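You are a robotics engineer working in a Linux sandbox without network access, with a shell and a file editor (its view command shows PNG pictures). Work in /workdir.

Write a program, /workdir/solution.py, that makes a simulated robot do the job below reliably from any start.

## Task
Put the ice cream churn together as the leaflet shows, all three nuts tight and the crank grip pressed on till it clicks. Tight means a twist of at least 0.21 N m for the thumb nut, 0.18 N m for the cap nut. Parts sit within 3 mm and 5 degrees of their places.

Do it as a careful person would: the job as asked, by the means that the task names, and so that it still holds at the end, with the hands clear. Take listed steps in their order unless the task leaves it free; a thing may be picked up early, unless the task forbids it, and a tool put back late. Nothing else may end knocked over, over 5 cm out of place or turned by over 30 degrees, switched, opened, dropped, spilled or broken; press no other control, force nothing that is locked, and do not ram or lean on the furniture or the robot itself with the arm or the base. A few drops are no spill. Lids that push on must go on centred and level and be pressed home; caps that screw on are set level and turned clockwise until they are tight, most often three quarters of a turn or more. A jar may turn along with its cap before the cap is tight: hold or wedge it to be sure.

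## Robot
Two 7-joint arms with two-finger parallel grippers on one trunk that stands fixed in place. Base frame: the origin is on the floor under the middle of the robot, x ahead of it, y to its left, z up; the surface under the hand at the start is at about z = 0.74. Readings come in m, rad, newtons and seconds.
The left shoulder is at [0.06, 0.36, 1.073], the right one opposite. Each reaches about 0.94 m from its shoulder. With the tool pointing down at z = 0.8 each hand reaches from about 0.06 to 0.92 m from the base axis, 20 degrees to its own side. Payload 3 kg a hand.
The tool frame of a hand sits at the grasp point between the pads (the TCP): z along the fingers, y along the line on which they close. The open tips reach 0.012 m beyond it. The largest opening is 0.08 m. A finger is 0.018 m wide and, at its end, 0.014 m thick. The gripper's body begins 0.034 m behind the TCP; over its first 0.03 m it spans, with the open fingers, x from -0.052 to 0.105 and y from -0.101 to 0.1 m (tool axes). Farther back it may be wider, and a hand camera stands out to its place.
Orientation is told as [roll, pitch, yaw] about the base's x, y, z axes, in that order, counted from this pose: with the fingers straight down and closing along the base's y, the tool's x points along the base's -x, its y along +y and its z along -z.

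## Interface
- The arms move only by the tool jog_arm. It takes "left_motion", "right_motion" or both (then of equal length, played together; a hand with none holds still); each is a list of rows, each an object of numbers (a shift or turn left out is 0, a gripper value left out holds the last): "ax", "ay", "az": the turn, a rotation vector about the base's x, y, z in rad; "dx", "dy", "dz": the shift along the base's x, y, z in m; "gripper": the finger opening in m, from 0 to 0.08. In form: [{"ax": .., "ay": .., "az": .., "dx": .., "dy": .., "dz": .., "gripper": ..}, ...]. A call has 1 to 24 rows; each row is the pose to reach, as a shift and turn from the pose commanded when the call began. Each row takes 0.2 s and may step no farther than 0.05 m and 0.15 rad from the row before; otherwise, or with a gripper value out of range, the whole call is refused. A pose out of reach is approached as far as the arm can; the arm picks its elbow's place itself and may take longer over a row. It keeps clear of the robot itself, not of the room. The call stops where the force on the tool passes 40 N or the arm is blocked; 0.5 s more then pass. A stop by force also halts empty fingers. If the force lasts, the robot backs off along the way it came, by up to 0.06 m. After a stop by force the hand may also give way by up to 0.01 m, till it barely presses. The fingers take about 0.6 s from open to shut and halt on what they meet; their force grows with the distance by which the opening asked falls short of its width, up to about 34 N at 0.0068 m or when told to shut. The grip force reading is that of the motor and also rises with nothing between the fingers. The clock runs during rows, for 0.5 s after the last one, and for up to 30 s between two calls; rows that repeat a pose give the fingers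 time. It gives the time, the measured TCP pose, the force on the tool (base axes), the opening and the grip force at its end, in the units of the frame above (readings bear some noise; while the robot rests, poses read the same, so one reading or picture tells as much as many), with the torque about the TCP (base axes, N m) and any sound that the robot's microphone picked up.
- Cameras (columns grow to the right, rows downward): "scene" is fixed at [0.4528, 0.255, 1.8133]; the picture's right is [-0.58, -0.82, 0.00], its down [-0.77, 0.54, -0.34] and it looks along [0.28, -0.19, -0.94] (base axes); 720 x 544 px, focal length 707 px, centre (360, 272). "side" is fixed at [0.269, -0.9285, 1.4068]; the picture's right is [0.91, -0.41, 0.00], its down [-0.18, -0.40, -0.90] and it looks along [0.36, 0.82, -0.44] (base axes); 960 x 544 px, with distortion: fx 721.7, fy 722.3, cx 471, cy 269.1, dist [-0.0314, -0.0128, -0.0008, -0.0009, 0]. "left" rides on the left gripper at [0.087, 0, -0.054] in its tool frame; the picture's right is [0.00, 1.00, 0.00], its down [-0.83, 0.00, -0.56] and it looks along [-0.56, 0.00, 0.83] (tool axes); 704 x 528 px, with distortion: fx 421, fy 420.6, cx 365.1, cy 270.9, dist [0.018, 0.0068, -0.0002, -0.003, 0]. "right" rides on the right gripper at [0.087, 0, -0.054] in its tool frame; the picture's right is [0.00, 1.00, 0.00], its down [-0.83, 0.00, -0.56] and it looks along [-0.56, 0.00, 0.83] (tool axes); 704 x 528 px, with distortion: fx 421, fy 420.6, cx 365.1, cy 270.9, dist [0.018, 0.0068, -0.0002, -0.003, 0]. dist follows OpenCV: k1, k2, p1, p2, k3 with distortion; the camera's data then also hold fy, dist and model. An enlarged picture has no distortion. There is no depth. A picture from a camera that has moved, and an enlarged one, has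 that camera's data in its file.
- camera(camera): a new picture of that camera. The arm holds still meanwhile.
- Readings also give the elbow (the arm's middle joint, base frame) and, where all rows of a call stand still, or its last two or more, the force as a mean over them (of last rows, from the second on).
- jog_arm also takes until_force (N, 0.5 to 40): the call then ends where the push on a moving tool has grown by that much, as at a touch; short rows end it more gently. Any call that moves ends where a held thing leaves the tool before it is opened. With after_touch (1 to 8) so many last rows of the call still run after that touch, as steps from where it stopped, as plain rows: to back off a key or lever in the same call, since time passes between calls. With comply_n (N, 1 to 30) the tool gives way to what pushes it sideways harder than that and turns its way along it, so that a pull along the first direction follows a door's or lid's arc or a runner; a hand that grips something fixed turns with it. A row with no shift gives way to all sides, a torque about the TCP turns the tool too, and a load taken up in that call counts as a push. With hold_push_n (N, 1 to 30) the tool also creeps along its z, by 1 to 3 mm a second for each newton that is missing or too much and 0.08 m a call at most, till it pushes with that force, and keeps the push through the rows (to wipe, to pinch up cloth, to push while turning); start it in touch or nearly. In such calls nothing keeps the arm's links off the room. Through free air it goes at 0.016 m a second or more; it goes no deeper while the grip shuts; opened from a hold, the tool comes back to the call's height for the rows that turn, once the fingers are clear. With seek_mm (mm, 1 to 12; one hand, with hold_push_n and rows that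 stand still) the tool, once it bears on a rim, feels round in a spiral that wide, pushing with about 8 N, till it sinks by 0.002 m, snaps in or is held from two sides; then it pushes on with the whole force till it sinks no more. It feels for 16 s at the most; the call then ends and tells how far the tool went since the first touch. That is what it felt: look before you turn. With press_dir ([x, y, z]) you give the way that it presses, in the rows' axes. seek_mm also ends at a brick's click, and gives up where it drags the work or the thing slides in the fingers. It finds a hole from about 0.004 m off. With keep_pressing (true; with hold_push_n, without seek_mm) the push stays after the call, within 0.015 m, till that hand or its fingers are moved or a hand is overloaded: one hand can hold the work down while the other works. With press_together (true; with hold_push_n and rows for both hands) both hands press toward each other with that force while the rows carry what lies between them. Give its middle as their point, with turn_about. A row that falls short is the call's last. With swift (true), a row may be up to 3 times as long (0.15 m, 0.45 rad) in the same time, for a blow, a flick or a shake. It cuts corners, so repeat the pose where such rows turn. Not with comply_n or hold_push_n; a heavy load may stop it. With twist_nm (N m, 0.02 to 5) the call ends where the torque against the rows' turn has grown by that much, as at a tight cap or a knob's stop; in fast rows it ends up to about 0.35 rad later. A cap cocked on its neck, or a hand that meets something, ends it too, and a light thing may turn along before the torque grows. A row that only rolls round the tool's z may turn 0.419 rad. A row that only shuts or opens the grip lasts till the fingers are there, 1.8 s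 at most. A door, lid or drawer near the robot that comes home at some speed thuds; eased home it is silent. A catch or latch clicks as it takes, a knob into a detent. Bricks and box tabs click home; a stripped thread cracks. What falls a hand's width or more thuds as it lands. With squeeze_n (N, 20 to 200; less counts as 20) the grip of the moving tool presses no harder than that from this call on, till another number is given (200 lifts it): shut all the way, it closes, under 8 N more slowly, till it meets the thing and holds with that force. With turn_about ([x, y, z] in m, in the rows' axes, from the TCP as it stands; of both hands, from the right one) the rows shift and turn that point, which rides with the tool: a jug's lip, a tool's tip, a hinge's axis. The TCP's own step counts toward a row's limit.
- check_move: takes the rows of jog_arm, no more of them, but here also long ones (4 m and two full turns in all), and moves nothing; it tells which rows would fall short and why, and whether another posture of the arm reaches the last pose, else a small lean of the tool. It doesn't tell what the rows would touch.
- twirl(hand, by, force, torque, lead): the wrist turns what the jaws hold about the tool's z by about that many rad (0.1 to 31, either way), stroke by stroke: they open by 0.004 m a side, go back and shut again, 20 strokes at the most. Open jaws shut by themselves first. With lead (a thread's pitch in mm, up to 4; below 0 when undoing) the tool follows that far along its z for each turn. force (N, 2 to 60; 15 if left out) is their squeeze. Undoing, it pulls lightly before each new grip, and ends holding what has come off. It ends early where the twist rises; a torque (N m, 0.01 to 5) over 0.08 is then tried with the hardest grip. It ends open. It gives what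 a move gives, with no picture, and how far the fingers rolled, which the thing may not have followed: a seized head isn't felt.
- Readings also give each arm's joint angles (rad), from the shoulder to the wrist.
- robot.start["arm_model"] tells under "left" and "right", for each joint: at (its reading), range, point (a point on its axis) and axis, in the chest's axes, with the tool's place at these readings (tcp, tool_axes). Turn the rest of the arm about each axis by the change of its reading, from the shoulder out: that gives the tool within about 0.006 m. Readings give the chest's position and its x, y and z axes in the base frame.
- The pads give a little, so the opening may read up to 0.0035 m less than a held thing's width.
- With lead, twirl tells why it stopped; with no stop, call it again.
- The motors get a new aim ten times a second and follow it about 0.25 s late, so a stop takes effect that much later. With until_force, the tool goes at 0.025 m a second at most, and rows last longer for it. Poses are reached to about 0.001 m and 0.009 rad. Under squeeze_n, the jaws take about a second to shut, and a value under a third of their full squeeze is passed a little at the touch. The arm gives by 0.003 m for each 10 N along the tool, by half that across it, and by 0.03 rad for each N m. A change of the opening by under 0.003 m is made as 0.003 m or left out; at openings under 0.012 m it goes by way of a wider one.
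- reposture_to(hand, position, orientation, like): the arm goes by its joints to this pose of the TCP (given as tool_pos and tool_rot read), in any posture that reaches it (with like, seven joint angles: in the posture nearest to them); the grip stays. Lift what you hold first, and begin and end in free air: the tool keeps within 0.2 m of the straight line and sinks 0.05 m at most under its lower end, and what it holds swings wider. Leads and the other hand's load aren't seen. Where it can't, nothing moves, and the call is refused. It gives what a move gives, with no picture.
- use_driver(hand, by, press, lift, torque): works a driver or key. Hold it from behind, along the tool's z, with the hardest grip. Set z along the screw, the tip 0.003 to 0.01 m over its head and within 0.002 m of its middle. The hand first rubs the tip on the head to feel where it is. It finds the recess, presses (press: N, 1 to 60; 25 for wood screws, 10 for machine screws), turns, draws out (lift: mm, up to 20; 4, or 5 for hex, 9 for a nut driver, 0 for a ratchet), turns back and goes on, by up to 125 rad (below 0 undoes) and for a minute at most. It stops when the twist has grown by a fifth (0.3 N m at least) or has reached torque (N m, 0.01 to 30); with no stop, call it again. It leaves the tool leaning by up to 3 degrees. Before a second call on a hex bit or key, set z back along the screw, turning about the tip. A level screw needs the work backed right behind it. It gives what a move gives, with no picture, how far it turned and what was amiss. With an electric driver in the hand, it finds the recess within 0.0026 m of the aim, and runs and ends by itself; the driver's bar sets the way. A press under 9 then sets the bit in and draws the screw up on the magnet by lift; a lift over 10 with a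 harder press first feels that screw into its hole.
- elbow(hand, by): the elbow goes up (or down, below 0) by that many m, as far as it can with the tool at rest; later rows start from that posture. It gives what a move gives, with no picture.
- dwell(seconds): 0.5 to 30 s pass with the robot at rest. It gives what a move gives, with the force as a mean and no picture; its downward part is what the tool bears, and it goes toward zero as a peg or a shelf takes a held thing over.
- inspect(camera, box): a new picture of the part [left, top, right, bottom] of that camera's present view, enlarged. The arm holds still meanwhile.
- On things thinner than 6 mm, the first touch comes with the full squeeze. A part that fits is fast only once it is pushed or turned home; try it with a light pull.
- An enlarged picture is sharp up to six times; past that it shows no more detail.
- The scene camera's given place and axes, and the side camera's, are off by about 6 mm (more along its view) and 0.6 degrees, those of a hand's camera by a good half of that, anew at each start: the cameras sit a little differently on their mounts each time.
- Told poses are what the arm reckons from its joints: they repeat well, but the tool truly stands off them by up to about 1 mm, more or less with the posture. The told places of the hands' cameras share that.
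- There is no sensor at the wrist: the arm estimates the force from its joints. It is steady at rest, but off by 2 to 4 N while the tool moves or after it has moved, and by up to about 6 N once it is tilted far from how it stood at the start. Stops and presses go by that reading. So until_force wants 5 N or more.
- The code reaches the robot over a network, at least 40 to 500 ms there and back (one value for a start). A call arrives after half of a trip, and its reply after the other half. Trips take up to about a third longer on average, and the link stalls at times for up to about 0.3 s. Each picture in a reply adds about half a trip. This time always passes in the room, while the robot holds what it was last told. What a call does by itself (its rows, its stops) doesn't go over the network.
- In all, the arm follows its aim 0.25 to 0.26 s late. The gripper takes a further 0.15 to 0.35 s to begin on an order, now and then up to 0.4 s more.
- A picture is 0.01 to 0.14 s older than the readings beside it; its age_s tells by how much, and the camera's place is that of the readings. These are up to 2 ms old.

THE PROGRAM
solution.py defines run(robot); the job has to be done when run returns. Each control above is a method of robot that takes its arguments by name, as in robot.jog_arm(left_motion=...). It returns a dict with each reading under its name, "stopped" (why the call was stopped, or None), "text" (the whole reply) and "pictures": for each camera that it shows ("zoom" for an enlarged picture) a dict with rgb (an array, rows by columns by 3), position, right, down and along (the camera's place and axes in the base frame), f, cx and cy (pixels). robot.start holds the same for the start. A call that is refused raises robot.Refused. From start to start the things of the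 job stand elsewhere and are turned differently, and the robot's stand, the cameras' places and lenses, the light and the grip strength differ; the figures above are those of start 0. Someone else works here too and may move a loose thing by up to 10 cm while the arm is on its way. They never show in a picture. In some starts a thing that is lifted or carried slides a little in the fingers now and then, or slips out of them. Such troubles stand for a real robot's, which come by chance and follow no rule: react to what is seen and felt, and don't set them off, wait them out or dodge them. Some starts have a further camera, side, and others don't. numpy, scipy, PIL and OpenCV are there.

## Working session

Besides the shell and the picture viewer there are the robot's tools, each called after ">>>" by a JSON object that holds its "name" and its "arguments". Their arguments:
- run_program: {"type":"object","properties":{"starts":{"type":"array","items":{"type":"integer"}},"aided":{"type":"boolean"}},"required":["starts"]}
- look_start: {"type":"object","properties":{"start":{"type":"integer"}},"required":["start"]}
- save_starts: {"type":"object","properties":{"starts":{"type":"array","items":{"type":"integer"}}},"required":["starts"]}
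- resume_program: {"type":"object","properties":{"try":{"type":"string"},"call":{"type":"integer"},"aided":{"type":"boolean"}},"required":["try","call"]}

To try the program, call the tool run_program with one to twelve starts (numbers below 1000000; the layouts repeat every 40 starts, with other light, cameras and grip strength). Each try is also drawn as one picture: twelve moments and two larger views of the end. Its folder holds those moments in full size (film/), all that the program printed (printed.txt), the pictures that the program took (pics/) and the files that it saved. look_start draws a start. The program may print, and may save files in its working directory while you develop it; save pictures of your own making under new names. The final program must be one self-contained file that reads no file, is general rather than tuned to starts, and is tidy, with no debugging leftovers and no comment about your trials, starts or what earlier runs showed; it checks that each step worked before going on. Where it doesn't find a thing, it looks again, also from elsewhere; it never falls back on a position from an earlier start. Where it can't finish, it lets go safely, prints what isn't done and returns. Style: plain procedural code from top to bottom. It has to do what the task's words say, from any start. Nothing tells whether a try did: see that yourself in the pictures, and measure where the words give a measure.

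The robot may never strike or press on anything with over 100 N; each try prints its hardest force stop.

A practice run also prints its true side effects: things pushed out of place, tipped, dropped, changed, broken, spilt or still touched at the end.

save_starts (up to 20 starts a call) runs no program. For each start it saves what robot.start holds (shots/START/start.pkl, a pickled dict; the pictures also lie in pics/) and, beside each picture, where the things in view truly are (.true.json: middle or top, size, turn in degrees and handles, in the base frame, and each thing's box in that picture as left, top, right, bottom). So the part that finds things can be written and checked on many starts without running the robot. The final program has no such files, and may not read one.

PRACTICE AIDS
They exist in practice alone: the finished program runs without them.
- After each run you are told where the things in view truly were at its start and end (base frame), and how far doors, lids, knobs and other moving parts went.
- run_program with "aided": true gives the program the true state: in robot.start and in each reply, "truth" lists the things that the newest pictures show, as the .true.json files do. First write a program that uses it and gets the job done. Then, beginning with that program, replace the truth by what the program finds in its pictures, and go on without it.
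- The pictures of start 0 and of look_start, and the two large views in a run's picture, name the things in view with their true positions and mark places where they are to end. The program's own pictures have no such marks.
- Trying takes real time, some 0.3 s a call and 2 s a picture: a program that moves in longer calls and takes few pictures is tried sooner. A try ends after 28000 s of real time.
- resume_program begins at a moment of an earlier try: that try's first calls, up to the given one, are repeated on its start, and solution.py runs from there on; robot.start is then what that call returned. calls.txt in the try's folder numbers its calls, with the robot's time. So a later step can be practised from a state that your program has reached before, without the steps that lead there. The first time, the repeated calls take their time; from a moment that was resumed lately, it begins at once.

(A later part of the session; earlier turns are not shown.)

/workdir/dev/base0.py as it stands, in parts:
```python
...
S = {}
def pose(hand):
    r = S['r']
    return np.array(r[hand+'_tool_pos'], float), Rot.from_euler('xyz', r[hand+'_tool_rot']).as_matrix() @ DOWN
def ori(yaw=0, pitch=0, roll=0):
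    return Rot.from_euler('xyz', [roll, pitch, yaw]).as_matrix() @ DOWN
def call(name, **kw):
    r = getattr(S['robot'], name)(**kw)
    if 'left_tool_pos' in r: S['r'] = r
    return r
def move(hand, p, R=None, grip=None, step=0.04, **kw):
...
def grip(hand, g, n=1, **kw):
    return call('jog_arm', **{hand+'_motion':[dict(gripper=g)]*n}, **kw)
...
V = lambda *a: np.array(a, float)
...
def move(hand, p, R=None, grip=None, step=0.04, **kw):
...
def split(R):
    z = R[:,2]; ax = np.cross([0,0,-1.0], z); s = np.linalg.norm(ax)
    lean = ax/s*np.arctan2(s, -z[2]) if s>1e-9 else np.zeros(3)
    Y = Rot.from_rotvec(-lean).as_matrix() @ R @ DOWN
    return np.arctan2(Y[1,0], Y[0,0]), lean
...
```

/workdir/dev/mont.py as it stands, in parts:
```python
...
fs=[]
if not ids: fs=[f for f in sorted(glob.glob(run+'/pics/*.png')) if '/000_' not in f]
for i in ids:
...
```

View /workdir/pics/m2.png

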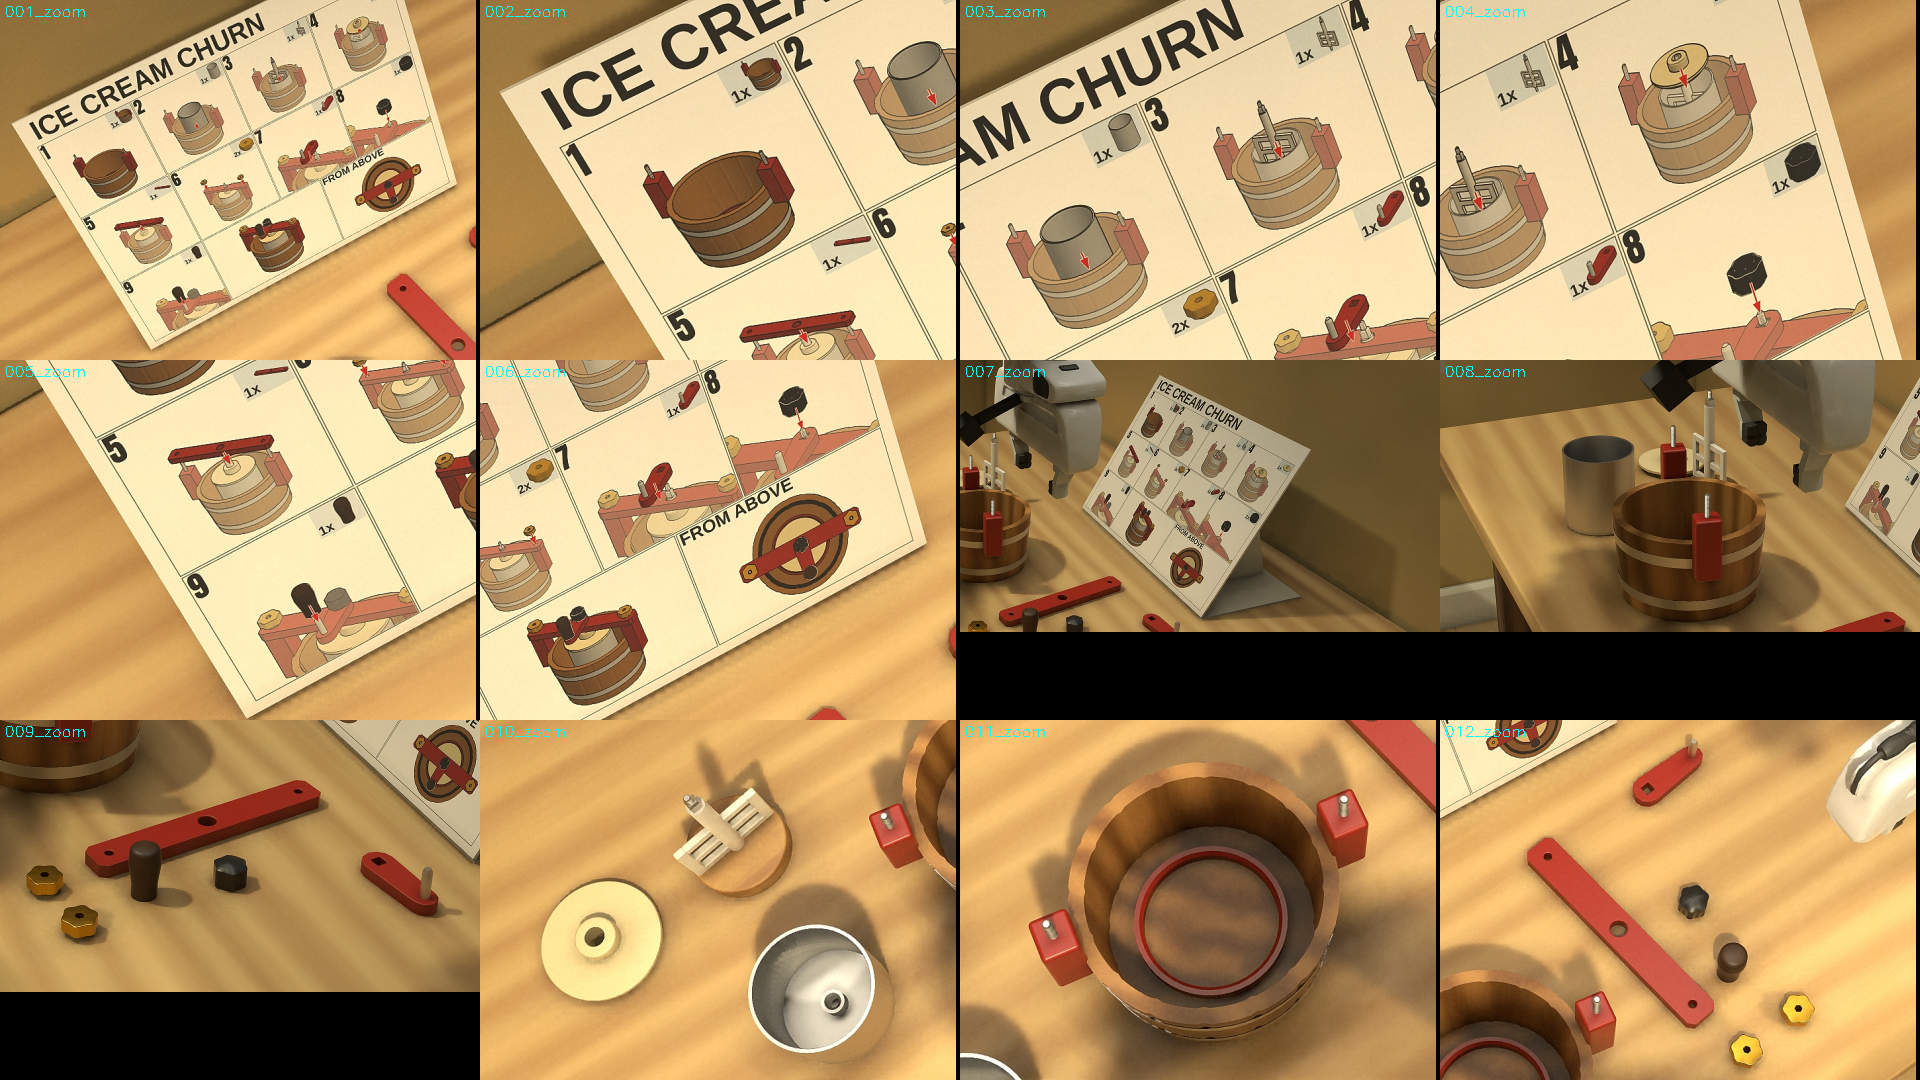

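View /workdir/pics/m.png

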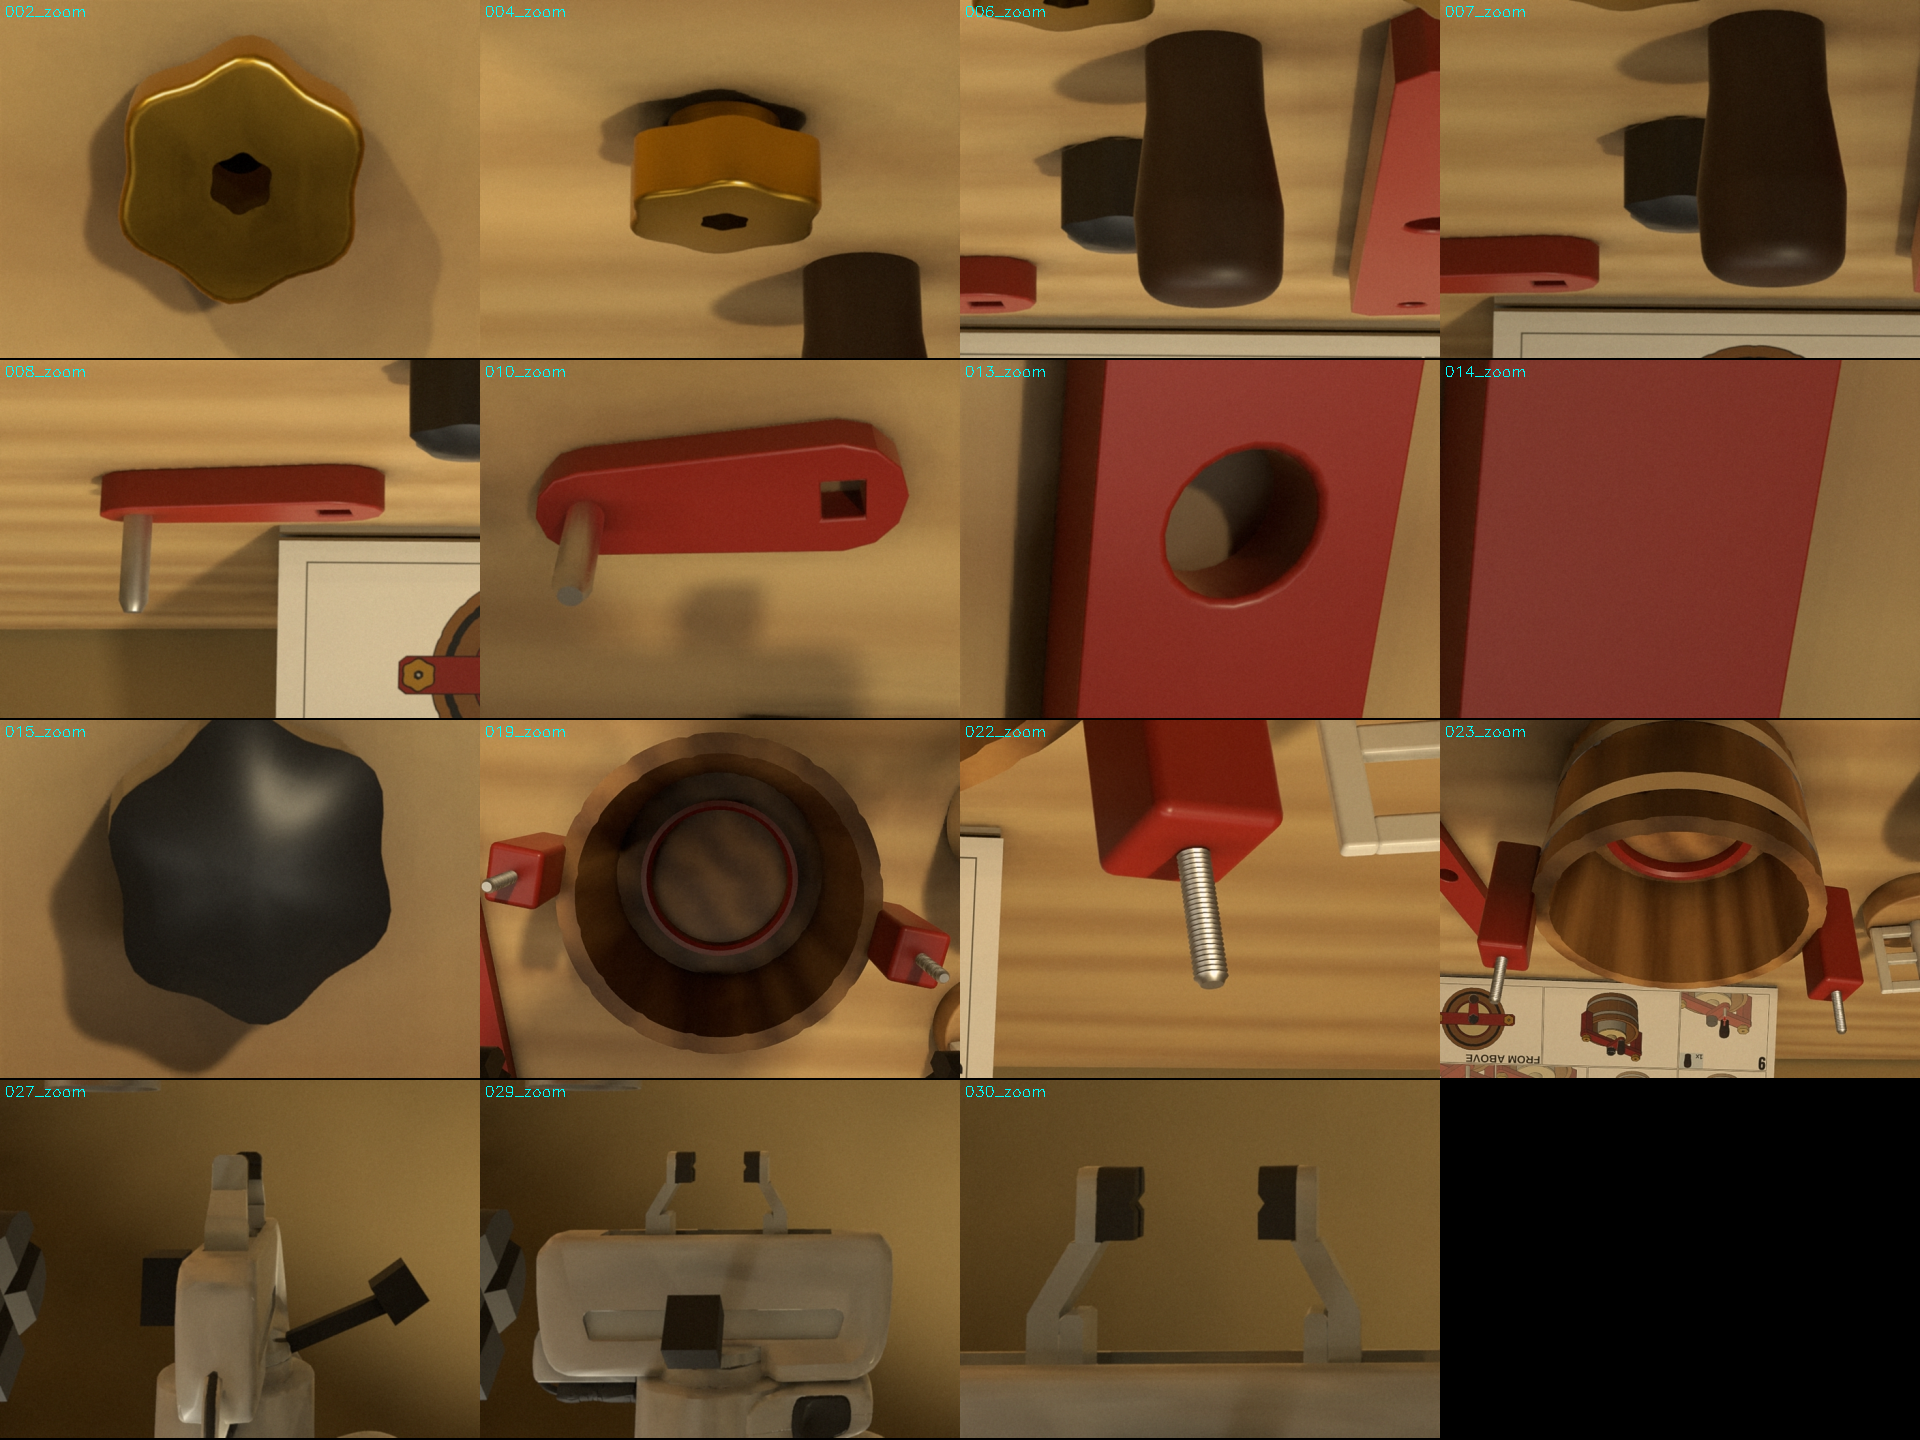

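```bash
cd /workdir; df -h . | tail -1; cat dev/base0.py - > solution.py <<'EOF'
LOG=[]
def shot(hand, tag, box=(0,0,704,528)):
    r=call('inspect',camera=hand,box=list(box)); p,R=pose(hand)
    LOG.append(dict(tag=tag,hand=hand,p=p,R=R,opening=S['r'][hand+'_opening'],truth=r.get('truth'),box=box))
def run(robot):
    S['robot']=robot; S['r']=robot.start
    try:
        move('right',V(.60,-.14,1.06),ori(0)); move('left',V(.58,.38,1.10),ori(0))
        shot('right','survey'); shot('left','survey')
        shot('right','pads',(60,300,670,528)); shot('left','pads',(60,300,670,528))
        grip('left',.03); grip('right',.03)
        shot('right','pads',(200,340,530,528)); shot('left','pads',(200,340,530,528))
        grip('left',.08); grip('right',.08)
        move('right',V(.60,-.30,1.06),ori(0.3)); move('left',V(.58,.16,1.12),ori(0))
        shot('right','survey'); shot('left','survey')
    finally:
        pickle.dump(LOG,open('log.pkl','wb'))
    print('\n'*2+' '*1500)
EOF
```

```text
/dev/vda        252G  1.9G   80G   3% /
```

>>> {"name": "run_program", "arguments": {"starts": [0,1,2,3,4,5,6,7,8,9,10,11], "aided": true}}

```text
start 0: the program ran to its end; ended at 16 s after 16 calls; force stops 0; side effects: none; picture: runs/017_start0/film.png
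truly, at the start (base frame, m): churn tub middle [0.717, 0.148, 0.821], turned -101.0 degrees; churn canister middle [0.677, 0.35, 0.79], turned -85.0 degrees; dasher middle [0.828, 0.349, 0.82], turned -81.0 degrees; canister lid middle [0.825, 0.476, 0.753], turned -75.0 degrees; churn bridge middle [0.782, -0.034, 0.746], turned 7.0 degrees; churn crank middle [0.884, -0.165, 0.758], turned -85.0 degrees; thumb nut middle [0.63, -0.117, 0.747], turned -95.0 degrees; thumb nut middle [0.626, -0.057, 0.747], turned -111.0 degrees; cap nut middle [0.765, -0.105, 0.75], turned -81.0 degrees; crank grip middle [0.695, -0.093, 0.763], turned -89.0 degrees
truly, at the end (base frame, m): churn tub middle [0.717, 0.148, 0.821], turned -101.0 degrees; churn canister middle [0.677, 0.35, 0.79], turned -85.0 degrees; dasher middle [0.828, 0.349, 0.82], turned -81.0 degrees; canister lid middle [0.825, 0.476, 0.753], turned -75.0 degrees; churn bridge middle [0.782, -0.034, 0.746], turned 7.0 degrees; churn crank middle [0.884, -0.165, 0.758], turned -85.0 degrees; thumb nut middle [0.63, -0.117, 0.747], turned -95.0 degrees; thumb nut middle [0.626, -0.057, 0.747], turned -111.0 degrees; cap nut middle [0.765, -0.105, 0.75], turned -81.0 degrees; crank grip middle [0.695, -0.093, 0.763], turned -89.0 degrees

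start 1: the program ran to its end; ended at 20 s after 16 calls; force stops 0; side effects: none; picture: runs/017_start1/film.png
truly, at the start (base frame, m): churn tub middle [0.785, 0.153, 0.821], turned -96.0 degrees; churn canister middle [0.61, 0.302, 0.79], turned -75.0 degrees; dasher middle [0.77, 0.354, 0.82], turned -107.0 degrees; canister lid middle [0.839, 0.51, 0.753], turned -117.0 degrees; churn bridge middle [0.679, -0.014, 0.746], turned -10.0 degrees; churn crank middle [0.855, -0.095, 0.758], turned -100.0 degrees; thumb nut middle [0.628, -0.116, 0.747], turned -108.0 degrees; thumb nut middle [0.681, -0.15, 0.747], turned -93.0 degrees; cap nut middle [0.733, -0.127, 0.75], turned -83.0 degrees; crank grip middle [0.822, -0.208, 0.763], turned -80.0 degrees; dasher stand middle [0.77, 0.354, 0.751], turned -107.0 degrees
truly, at the end (base frame, m): churn tub middle [0.785, 0.153, 0.821], turned -96.0 degrees; churn canister middle [0.61, 0.302, 0.79], turned -75.0 degrees; dasher middle [0.77, 0.354, 0.82], turned -107.0 degrees; canister lid middle [0.839, 0.51, 0.753], turned -117.0 degrees; churn bridge middle [0.679, -0.014, 0.746], turned -10.0 degrees; churn crank middle [0.855, -0.095, 0.758], turned -100.0 degrees; thumb nut middle [0.628, -0.116, 0.747], turned -108.0 degrees; thumb nut middle [0.681, -0.15, 0.747], turned -93.0 degrees; cap nut middle [0.733, -0.127, 0.75], turned -83.0 degrees; crank grip middle [0.822, -0.208, 0.763], turned -80.0 degrees

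start 2: the program ran to its end; ended at 13 s after 16 calls; force stops 0; side effects: none; picture: runs/017_start2/film.png
truly, at the start (base frame, m): churn tub middle [0.763, 0.146, 0.821], turned -92.0 degrees; churn canister middle [0.612, 0.369, 0.79], turned -80.0 degrees; dasher middle [0.755, 0.318, 0.82], turned -98.0 degrees; canister lid middle [0.756, 0.498, 0.753], turned -105.0 degrees; churn bridge middle [0.716, -0.014, 0.746], turned -1.0 degrees; churn crank middle [0.818, -0.101, 0.758], turned -96.0 degrees; thumb nut middle [0.578, -0.064, 0.747], turned -103.0 degrees; thumb nut middle [0.687, -0.139, 0.747], turned -87.0 degrees; cap nut middle [0.754, -0.109, 0.75], turned -101.0 degrees; crank grip middle [0.814, -0.204, 0.763], turned -95.0 degrees; dasher stand middle [0.755, 0.318, 0.751], turned -98.0 degrees
truly, at the end (base frame, m): churn tub middle [0.763, 0.146, 0.821], turned -92.0 degrees; churn canister middle [0.612, 0.369, 0.79], turned -80.0 degrees; dasher middle [0.755, 0.318, 0.82], turned -98.0 degrees; canister lid middle [0.756, 0.498, 0.753], turned -105.0 degrees; churn bridge middle [0.716, -0.014, 0.746], turned -1.0 degrees; churn crank middle [0.818, -0.101, 0.758], turned -96.0 degrees; thumb nut middle [0.578, -0.064, 0.747], turned -103.0 degrees; thumb nut middle [0.687, -0.139, 0.747], turned -87.0 degrees; cap nut middle [0.754, -0.109, 0.75], turned -101.0 degrees; crank grip middle [0.814, -0.204, 0.763], turned -95.0 degrees; dasher stand middle [0.755, 0.318, 0.751], turned -98.0 degrees

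start 3: the program ran to its end; ended at 13 s after 16 calls; force stops 0; side effects: none; picture: runs/017_start3/film.png
truly, at the start (base frame, m): churn tub middle [0.757, 0.17, 0.821], turned -89.0 degrees; churn canister middle [0.615, 0.374, 0.79], turned -83.0 degrees; dasher middle [0.745, 0.352, 0.82], turned -97.0 degrees; canister lid middle [0.77, 0.502, 0.753], turned -125.0 degrees; churn bridge middle [0.753, -0.041, 0.746], turned -6.0 degrees; churn crank middle [0.872, -0.132, 0.758], turned -111.0 degrees; thumb nut middle [0.735, 0.023, 0.747], turned -90.0 degrees; thumb nut middle [0.628, -0.129, 0.747], turned -124.0 degrees; cap nut middle [0.686, -0.127, 0.75], turned -81.0 degrees; crank grip middle [0.689, -0.186, 0.763], turned -76.0 degrees; dasher stand middle [0.745, 0.352, 0.751], turned -97.0 degrees
truly, at the end (base frame, m): churn tub middle [0.757, 0.17, 0.821], turned -89.0 degrees; churn canister middle [0.615, 0.374, 0.79], turned -83.0 degrees; dasher middle [0.745, 0.352, 0.82], turned -97.0 degrees; canister lid middle [0.77, 0.502, 0.753], turned -125.0 degrees; churn bridge middle [0.753, -0.041, 0.746], turned -6.0 degrees; churn crank middle [0.872, -0.132, 0.758], turned -111.0 degrees; thumb nut middle [0.735, 0.023, 0.747], turned -90.0 degrees; thumb nut middle [0.628, -0.129, 0.747], turned -124.0 degrees; cap nut middle [0.686, -0.127, 0.75], turned -81.0 degrees; crank grip middle [0.689, -0.186, 0.763], turned -76.0 degrees; dasher stand middle [0.745, 0.352, 0.751], turned -97.0 degrees

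start 4: the program ran to its end; ended at 14 s after 16 calls; force stops 0; side effects: none; picture: runs/017_start4/film.png
truly, at the start (base frame, m): churn tub middle [0.787, 0.162, 0.821], turned -83.0 degrees; churn canister middle [0.597, 0.256, 0.79], turned -87.0 degrees; dasher middle [0.858, 0.353, 0.82], turned -112.0 degrees; canister lid middle [0.626, 0.411, 0.753], turned -120.0 degrees; churn bridge middle [0.841, -0.016, 0.746], turned -11.0 degrees; churn crank middle [0.846, -0.152, 0.758], turned -97.0 degrees; thumb nut middle [0.687, -0.03, 0.747], turned -72.0 degrees; thumb nut middle [0.676, -0.089, 0.747], turned -100.0 degrees; cap nut middle [0.636, 0.01, 0.75], turned -71.0 degrees; crank grip middle [0.772, -0.208, 0.763], turned -81.0 degrees
truly, at the end (base frame, m): churn tub middle [0.787, 0.162, 0.821], turned -83.0 degrees; churn canister middle [0.597, 0.256, 0.79], turned -87.0 degrees; dasher middle [0.858, 0.353, 0.82], turned -112.0 degrees; canister lid middle [0.626, 0.411, 0.753], turned -120.0 degrees; churn bridge middle [0.841, -0.016, 0.746], turned -11.0 degrees; churn crank middle [0.846, -0.152, 0.758], turned -97.0 degrees; thumb nut middle [0.687, -0.03, 0.747], turned -72.0 degrees; thumb nut middle [0.676, -0.089, 0.747], turned -100.0 degrees; cap nut middle [0.636, 0.01, 0.75], turned -71.0 degrees; crank grip middle [0.772, -0.208, 0.763], turned -81.0 degrees

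start 5: the program ran to its end; ended at 17 s after 16 calls; force stops 0; side effects: none; picture: runs/017_start5/film.png
truly, at the start (base frame, m): churn tub middle [0.787, 0.154, 0.821], turned -88.0 degrees; churn canister middle [0.617, 0.241, 0.79], turned -94.0 degrees; dasher middle [0.792, 0.333, 0.82], turned -105.0 degrees; canister lid middle [0.658, 0.441, 0.753], turned -58.0 degrees; churn bridge middle [0.698, -0.029, 0.746], turned -2.0 degrees; churn crank middle [0.855, -0.113, 0.758], turned -102.0 degrees; thumb nut middle [0.672, -0.099, 0.747], turned -73.0 degrees; thumb nut middle [0.598, -0.128, 0.747], turned -106.0 degrees; cap nut middle [0.756, -0.147, 0.75], turned -97.0 degrees; crank grip middle [0.766, -0.211, 0.763], turned -69.0 degrees; dasher stand middle [0.792, 0.333, 0.751], turned -105.0 degrees
truly, at the end (base frame, m): churn tub middle [0.787, 0.154, 0.821], turned -88.0 degrees; churn canister middle [0.617, 0.241, 0.79], turned -94.0 degrees; dasher middle [0.792, 0.333, 0.82], turned -105.0 degrees; canister lid middle [0.658, 0.441, 0.753], turned -58.0 degrees; churn bridge middle [0.698, -0.029, 0.746], turned -2.0 degrees; churn crank middle [0.855, -0.113, 0.758], turned -102.0 degrees; thumb nut middle [0.672, -0.099, 0.747], turned -73.0 degrees; thumb nut middle [0.598, -0.128, 0.747], turned -106.0 degrees; cap nut middle [0.756, -0.147, 0.75], turned -97.0 degrees; crank grip middle [0.766, -0.211, 0.763], turned -69.0 degrees

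start 6: the program ran to its end; ended at 15 s after 16 calls; force stops 0; side effects: none; picture: runs/017_start6/film.png
truly, at the start (base frame, m): churn tub middle [0.715, 0.146, 0.821], turned -101.0 degrees; churn canister middle [0.636, 0.33, 0.79], turned -89.0 degrees; dasher middle [0.829, 0.337, 0.82], turned -79.0 degrees; canister lid middle [0.805, 0.504, 0.753], turned -53.0 degrees; churn bridge middle [0.711, -0.043, 0.746], turned 5.0 degrees; churn crank middle [0.81, -0.157, 0.758], turned -93.0 degrees; thumb nut middle [0.628, -0.108, 0.747], turned -82.0 degrees; thumb nut middle [0.75, -0.231, 0.747], turned -62.0 degrees; cap nut middle [0.73, -0.138, 0.75], turned -84.0 degrees; crank grip middle [0.681, -0.158, 0.763], turned -122.0 degrees
truly, at the end (base frame, m): churn tub middle [0.715, 0.146, 0.821], turned -101.0 degrees; churn canister middle [0.636, 0.33, 0.79], turned -89.0 degrees; dasher middle [0.829, 0.337, 0.82], turned -79.0 degrees; canister lid middle [0.805, 0.504, 0.753], turned -53.0 degrees; churn bridge middle [0.711, -0.043, 0.746], turned 5.0 degrees; churn crank middle [0.81, -0.157, 0.758], turned -93.0 degrees; thumb nut middle [0.628, -0.108, 0.747], turned -82.0 degrees; thumb nut middle [0.75, -0.231, 0.747], turned -62.0 degrees; cap nut middle [0.73, -0.138, 0.75], turned -84.0 degrees; crank grip middle [0.681, -0.158, 0.763], turned -122.0 degrees

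start 7: the program ran to its end; ended at 15 s after 16 calls; force stops 0; side effects: none; picture: runs/017_start7/film.png
truly, at the start (base frame, m): churn tub middle [0.731, 0.159, 0.821], turned -95.0 degrees; churn canister middle [0.623, 0.358, 0.79], turned -91.0 degrees; dasher middle [0.738, 0.351, 0.82], turned -82.0 degrees; canister lid middle [0.802, 0.481, 0.753], turned -76.0 degrees; churn bridge middle [0.693, -0.028, 0.746], turned 5.0 degrees; churn crank middle [0.888, -0.067, 0.758], turned -111.0 degrees; thumb nut middle [0.601, -0.085, 0.747], turned -96.0 degrees; thumb nut middle [0.66, -0.137, 0.747], turned -91.0 degrees; cap nut middle [0.719, -0.104, 0.75], turned -101.0 degrees; crank grip middle [0.851, -0.206, 0.763], turned -69.0 degrees; dasher stand middle [0.738, 0.351, 0.751], turned -82.0 degrees
truly, at the end (base frame, m): churn tub middle [0.731, 0.159, 0.821], turned -95.0 degrees; churn canister middle [0.623, 0.358, 0.79], turned -91.0 degrees; dasher middle [0.738, 0.351, 0.82], turned -82.0 degrees; canister lid middle [0.802, 0.481, 0.753], turned -76.0 degrees; churn bridge middle [0.693, -0.028, 0.746], turned 5.0 degrees; churn crank middle [0.888, -0.067, 0.758], turned -111.0 degrees; thumb nut middle [0.601, -0.085, 0.747], turned -96.0 degrees; thumb nut middle [0.66, -0.137, 0.747], turned -91.0 degrees; cap nut middle [0.719, -0.104, 0.75], turned -101.0 degrees; crank grip middle [0.851, -0.206, 0.763], turned -69.0 degrees; dasher stand middle [0.738, 0.351, 0.751], turned -82.0 degrees

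start 8: the program ran to its end; ended at 16 s after 16 calls; force stops 0; side effects: none; picture: runs/017_start8/film.png
truly, at the start (base frame, m): churn tub middle [0.766, 0.131, 0.821], turned -87.0 degrees; churn canister middle [0.655, 0.331, 0.79], turned -100.0 degrees; dasher middle [0.834, 0.325, 0.82], turned -108.0 degrees; canister lid middle [0.761, 0.493, 0.753], turned -124.0 degrees; churn bridge middle [0.676, -0.043, 0.746], turned -3.0 degrees; churn crank middle [0.883, -0.094, 0.758], turned -95.0 degrees; thumb nut middle [0.679, -0.114, 0.747], turned -104.0 degrees; thumb nut middle [0.604, -0.142, 0.747], turned -114.0 degrees; cap nut middle [0.822, -0.081, 0.75], turned -82.0 degrees; crank grip middle [0.662, -0.194, 0.763], turned -64.0 degrees
truly, at the end (base frame, m): churn tub middle [0.766, 0.131, 0.821], turned -87.0 degrees; churn canister middle [0.655, 0.331, 0.79], turned -100.0 degrees; dasher middle [0.834, 0.325, 0.82], turned -108.0 degrees; canister lid middle [0.761, 0.493, 0.753], turned -124.0 degrees; churn bridge middle [0.676, -0.043, 0.746], turned -3.0 degrees; churn crank middle [0.883, -0.094, 0.758], turned -95.0 degrees; thumb nut middle [0.679, -0.114, 0.747], turned -104.0 degrees; thumb nut middle [0.604, -0.142, 0.747], turned -114.0 degrees; cap nut middle [0.822, -0.081, 0.75], turned -82.0 degrees; crank grip middle [0.662, -0.194, 0.763], turned -64.0 degrees

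start 9: the program ran to its end; ended at 16 s after 16 calls; force stops 0; side effects: none; picture: runs/017_start9/film.png
truly, at the start (base frame, m): churn tub middle [0.772, 0.148, 0.821], turned -69.0 degrees; churn canister middle [0.611, 0.349, 0.79], turned -81.0 degrees; dasher middle [0.752, 0.365, 0.82], turned -86.0 degrees; canister lid middle [0.671, 0.505, 0.753], turned -70.0 degrees; churn bridge middle [0.758, -0.019, 0.746], turned -2.0 degrees; churn crank middle [0.838, -0.098, 0.758], turned -81.0 degrees; thumb nut middle [0.596, -0.017, 0.747], turned -89.0 degrees; thumb nut middle [0.676, -0.155, 0.747], turned -82.0 degrees; cap nut middle [0.704, -0.078, 0.75], turned -108.0 degrees; crank grip middle [0.724, -0.213, 0.763], turned -86.0 degrees; dasher stand middle [0.752, 0.365, 0.751], turned -86.0 degrees
truly, at the end (base frame, m): churn tub middle [0.772, 0.148, 0.821], turned -69.0 degrees; churn canister middle [0.611, 0.349, 0.79], turned -81.0 degrees; dasher middle [0.752, 0.365, 0.82], turned -86.0 degrees; canister lid middle [0.671, 0.505, 0.753], turned -70.0 degrees; churn bridge middle [0.758, -0.019, 0.746], turned -2.0 degrees; churn crank middle [0.838, -0.098, 0.758], turned -81.0 degrees; thumb nut middle [0.596, -0.017, 0.747], turned -89.0 degrees; thumb nut middle [0.676, -0.155, 0.747], turned -82.0 degrees; cap nut middle [0.704, -0.078, 0.75], turned -108.0 degrees; crank grip middle [0.724, -0.213, 0.763], turned -86.0 degrees

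start 10: the program ran to its end; ended at 13 s after 16 calls; force stops 0; side effects: none; picture: runs/017_start10/film.png
truly, at the start (base frame, m): churn tub middle [0.765, 0.136, 0.821], turned -95.0 degrees; churn canister middle [0.667, 0.329, 0.79], turned -60.0 degrees; dasher middle [0.835, 0.324, 0.82], turned -106.0 degrees; canister lid middle [0.623, 0.467, 0.753], turned -80.0 degrees; churn bridge middle [0.702, -0.028, 0.746], turned -7.0 degrees; churn crank middle [0.878, -0.039, 0.758], turned -87.0 degrees; thumb nut middle [0.602, -0.091, 0.747], turned -89.0 degrees; thumb nut middle [0.663, -0.146, 0.747], turned -55.0 degrees; cap nut middle [0.727, -0.101, 0.75], turned -111.0 degrees; crank grip middle [0.827, -0.198, 0.763], turned -84.0 degrees; dasher stand middle [0.835, 0.324, 0.751], turned -106.0 degrees
truly, at the end (base frame, m): churn tub middle [0.765, 0.136, 0.821], turned -95.0 degrees; churn canister middle [0.667, 0.329, 0.79], turned -60.0 degrees; dasher middle [0.835, 0.324, 0.82], turned -106.0 degrees; canister lid middle [0.623, 0.467, 0.753], turned -80.0 degrees; churn bridge middle [0.702, -0.028, 0.746], turned -7.0 degrees; churn crank middle [0.878, -0.039, 0.758], turned -87.0 degrees; thumb nut middle [0.602, -0.091, 0.747], turned -89.0 degrees; thumb nut middle [0.663, -0.146, 0.747], turned -55.0 degrees; cap nut middle [0.727, -0.101, 0.75], turned -111.0 degrees; crank grip middle [0.827, -0.198, 0.763], turned -84.0 degrees

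start 11: the program ran to its end; ended at 11 s after 16 calls; force stops 0; side effects: none; picture: runs/017_start11/film.png
truly, at the start (base frame, m): churn tub middle [0.795, 0.133, 0.821], turned -86.0 degrees; churn canister middle [0.617, 0.29, 0.79], turned -67.0 degrees; dasher middle [0.813, 0.342, 0.82], turned -51.0 degrees; canister lid middle [0.794, 0.484, 0.753], turned -104.0 degrees; churn bridge middle [0.731, -0.038, 0.746], turned -2.0 degrees; churn crank middle [0.826, -0.124, 0.758], turned -96.0 degrees; thumb nut middle [0.622, -0.114, 0.747], turned -85.0 degrees; thumb nut middle [0.641, -0.183, 0.747], turned -106.0 degrees; cap nut middle [0.735, -0.106, 0.75], turned -100.0 degrees; crank grip middle [0.692, -0.194, 0.763], turned -60.0 degrees; dasher stand middle [0.813, 0.342, 0.751], turned -51.0 degrees
truly, at the end (base frame, m): churn tub middle [0.795, 0.133, 0.821], turned -86.0 degrees; churn canister middle [0.617, 0.29, 0.79], turned -67.0 degrees; dasher middle [0.813, 0.342, 0.82], turned -51.0 degrees; canister lid middle [0.794, 0.484, 0.753], turned -104.0 degrees; churn bridge middle [0.731, -0.038, 0.746], turned -2.0 degrees; churn crank middle [0.826, -0.124, 0.758], turned -96.0 degrees; thumb nut middle [0.622, -0.114, 0.747], turned -85.0 degrees; thumb nut middle [0.641, -0.183, 0.747], turned -106.0 degrees; cap nut middle [0.735, -0.106, 0.75], turned -100.0 degrees; crank grip middle [0.692, -0.194, 0.763], turned -60.0 degrees
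```

```bash
cd /workdir; ls runs; ls -la --time-style=full-iso runs/*start1/ runs/*start11 | head -30
```

```text
002_start0
004_start0
005_start0
006_start0
007_start0
008_start12
009_start12
010_start12
011_start12
012_start12
013_start12
014_start12
015_start12
016_start12
017_start0
017_start1
017_start10
017_start11
017_start2
017_start3
017_start4
017_start5
017_start6
017_start7
017_start8
017_start9
runs/017_start1/:
total 1076
drwxr-xr-x  4 agent agent    4096 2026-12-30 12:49:55.221996647 +0000 .
drwxr-xr-x 28 agent agent    4096 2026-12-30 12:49:45.277996228 +0000 ..
-rw-r--r--  1 agent agent     270 1970-01-01 00:00:00.000000000 +0000 calls.txt
drwxr-xr-x  2 agent agent    4096 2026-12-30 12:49:55.213996647 +0000 film
-rw-r--r--  1 agent agent 1047852 1970-01-01 00:00:00.000000000 +0000 film.png
-rw-r--r--  1 agent agent   13602 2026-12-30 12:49:51.123849034 +0000 log.pkl
drwxr-xr-x  2 agent agent    4096 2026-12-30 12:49:51.107793792 +0000 pics
-rw-r--r--  1 agent agent    1503 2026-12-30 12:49:51.123849034 +0000 printed.txt
-rw-r--r--  1 agent agent    9076 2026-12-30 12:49:34.506912958 +0000 solution.py

runs/017_start11:
total 984
drwxr-xr-x  4 agent agent   4096 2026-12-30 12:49:59.349996821 +0000 .
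drwxr-xr-x 28 agent agent   4096 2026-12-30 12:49:45.277996228 +0000 ..
-rw-r--r--  1 agent agent    266 1970-01-01 00:00:00.000000000 +0000 calls.txt
drwxr-xr-x  2 agent agent   4096 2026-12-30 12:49:59.341996821 +0000 film
-rw-r--r--  1 agent agent 950878 1970-01-01 00:00:00.000000000 +0000 film.png
-rw-r--r--  1 agent agent  13602 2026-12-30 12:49:55.620388790 +0000 log.pkl
drwxr-xr-x  2 agent agent   4096 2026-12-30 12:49:55.606102300 +0000 pics
-rw-r--r--  1 agent agent   1503 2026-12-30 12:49:55.620388790 +0000 printed.txt
-rw-r--r--  1 agent agent   9076 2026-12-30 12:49:45.129413336 +0000 solution.py
```

```bash
cd /workdir; cat > dev/data.py <<'EOF'
import glob, json, pickle, cv2, numpy as np, os
def load(run):
    """records of a run: pictures (in call order) joined with the program's log"""
    fs=[f for f in sorted(glob.glob(run+'/pics/*.png'),key=lambda f:int(os.path.basename(f).split('_')[0])) if '/000_' not in f]
    log=pickle.load(open(run+'/log.pkl','rb')); out=[]
    for f,l in zip(fs,log):
        l=dict(l); l['file']=f; out.append(l)
    return out
def pic(rec):
    d=json.load(open(rec['file'][:-4]+'.json')); d['rgb']=cv2.imread(rec['file'])[:,:,::-1].copy(); return d
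def sheet(ims, cols, w, name='/workdir/pics/m.png', tags=None):
    out=[]; h=max(int(im.shape[0]*w/im.shape[1]) for im in ims)
    for i,im in enumerate(ims):
        s=w/im.shape[1]; im=cv2.resize(im,(w,int(im.shape[0]*s)),interpolation=cv2.INTER_AREA)
        c=np.zeros((h,w,3),np.uint8); c[:im.shape[0]]=im if im.ndim==3 else im[...,None]
        if tags: cv2.putText(c,str(tags[i]),(4,16),0,0.5,(0,255,255),1)
        out.append(c)
    while len(out)%cols: out.append(np.zeros_like(out[0]))
    cv2.imwrite(name,np.vstack([np.hstack(out[i:i+cols]) for i in range(0,len(out),cols)])[:,:,::-1])
EOF
cat runs/017_start1/pics/005_zoom.json; python3 -c "
import sys; sys.path.insert(0,'dev')
from data import *
ims=[];tags=[]
for s in (1,4,8,11):
    R=load('runs/017_start%d'%s)
    for i in (0,7,1): ims.append(pic(R[i])['rgb']); tags.append((s,i))
sheet(ims,3,600,tags=tags)
ims=[]
for s in (1,4,8):
    R=load('runs/017_start%d'%s)
    for i in (3,5): ims.append(pic(R[i])['rgb']); print(ims[-1].shape, R[i]['opening'])
sheet(ims,2,900,'pics/m2.png')
"
```

```text
{"position": [0.5129, -0.1398, 1.1134], "right": [-0.0023, 1.0, -0.0003], "down": [0.8267, 0.0021, 0.5626], "along": [0.5626, 0.001, -0.8267], "f": 491.2, "cx": 349.8, "cy": 208.8, "age_s": 0.032}(525, 704, 3) 0.0801
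(525, 704, 3) 0.0305
(525, 704, 3) 0.08
(525, 704, 3) 0.0296
(525, 704, 3) 0.0801
(525, 704, 3) 0.0303
```

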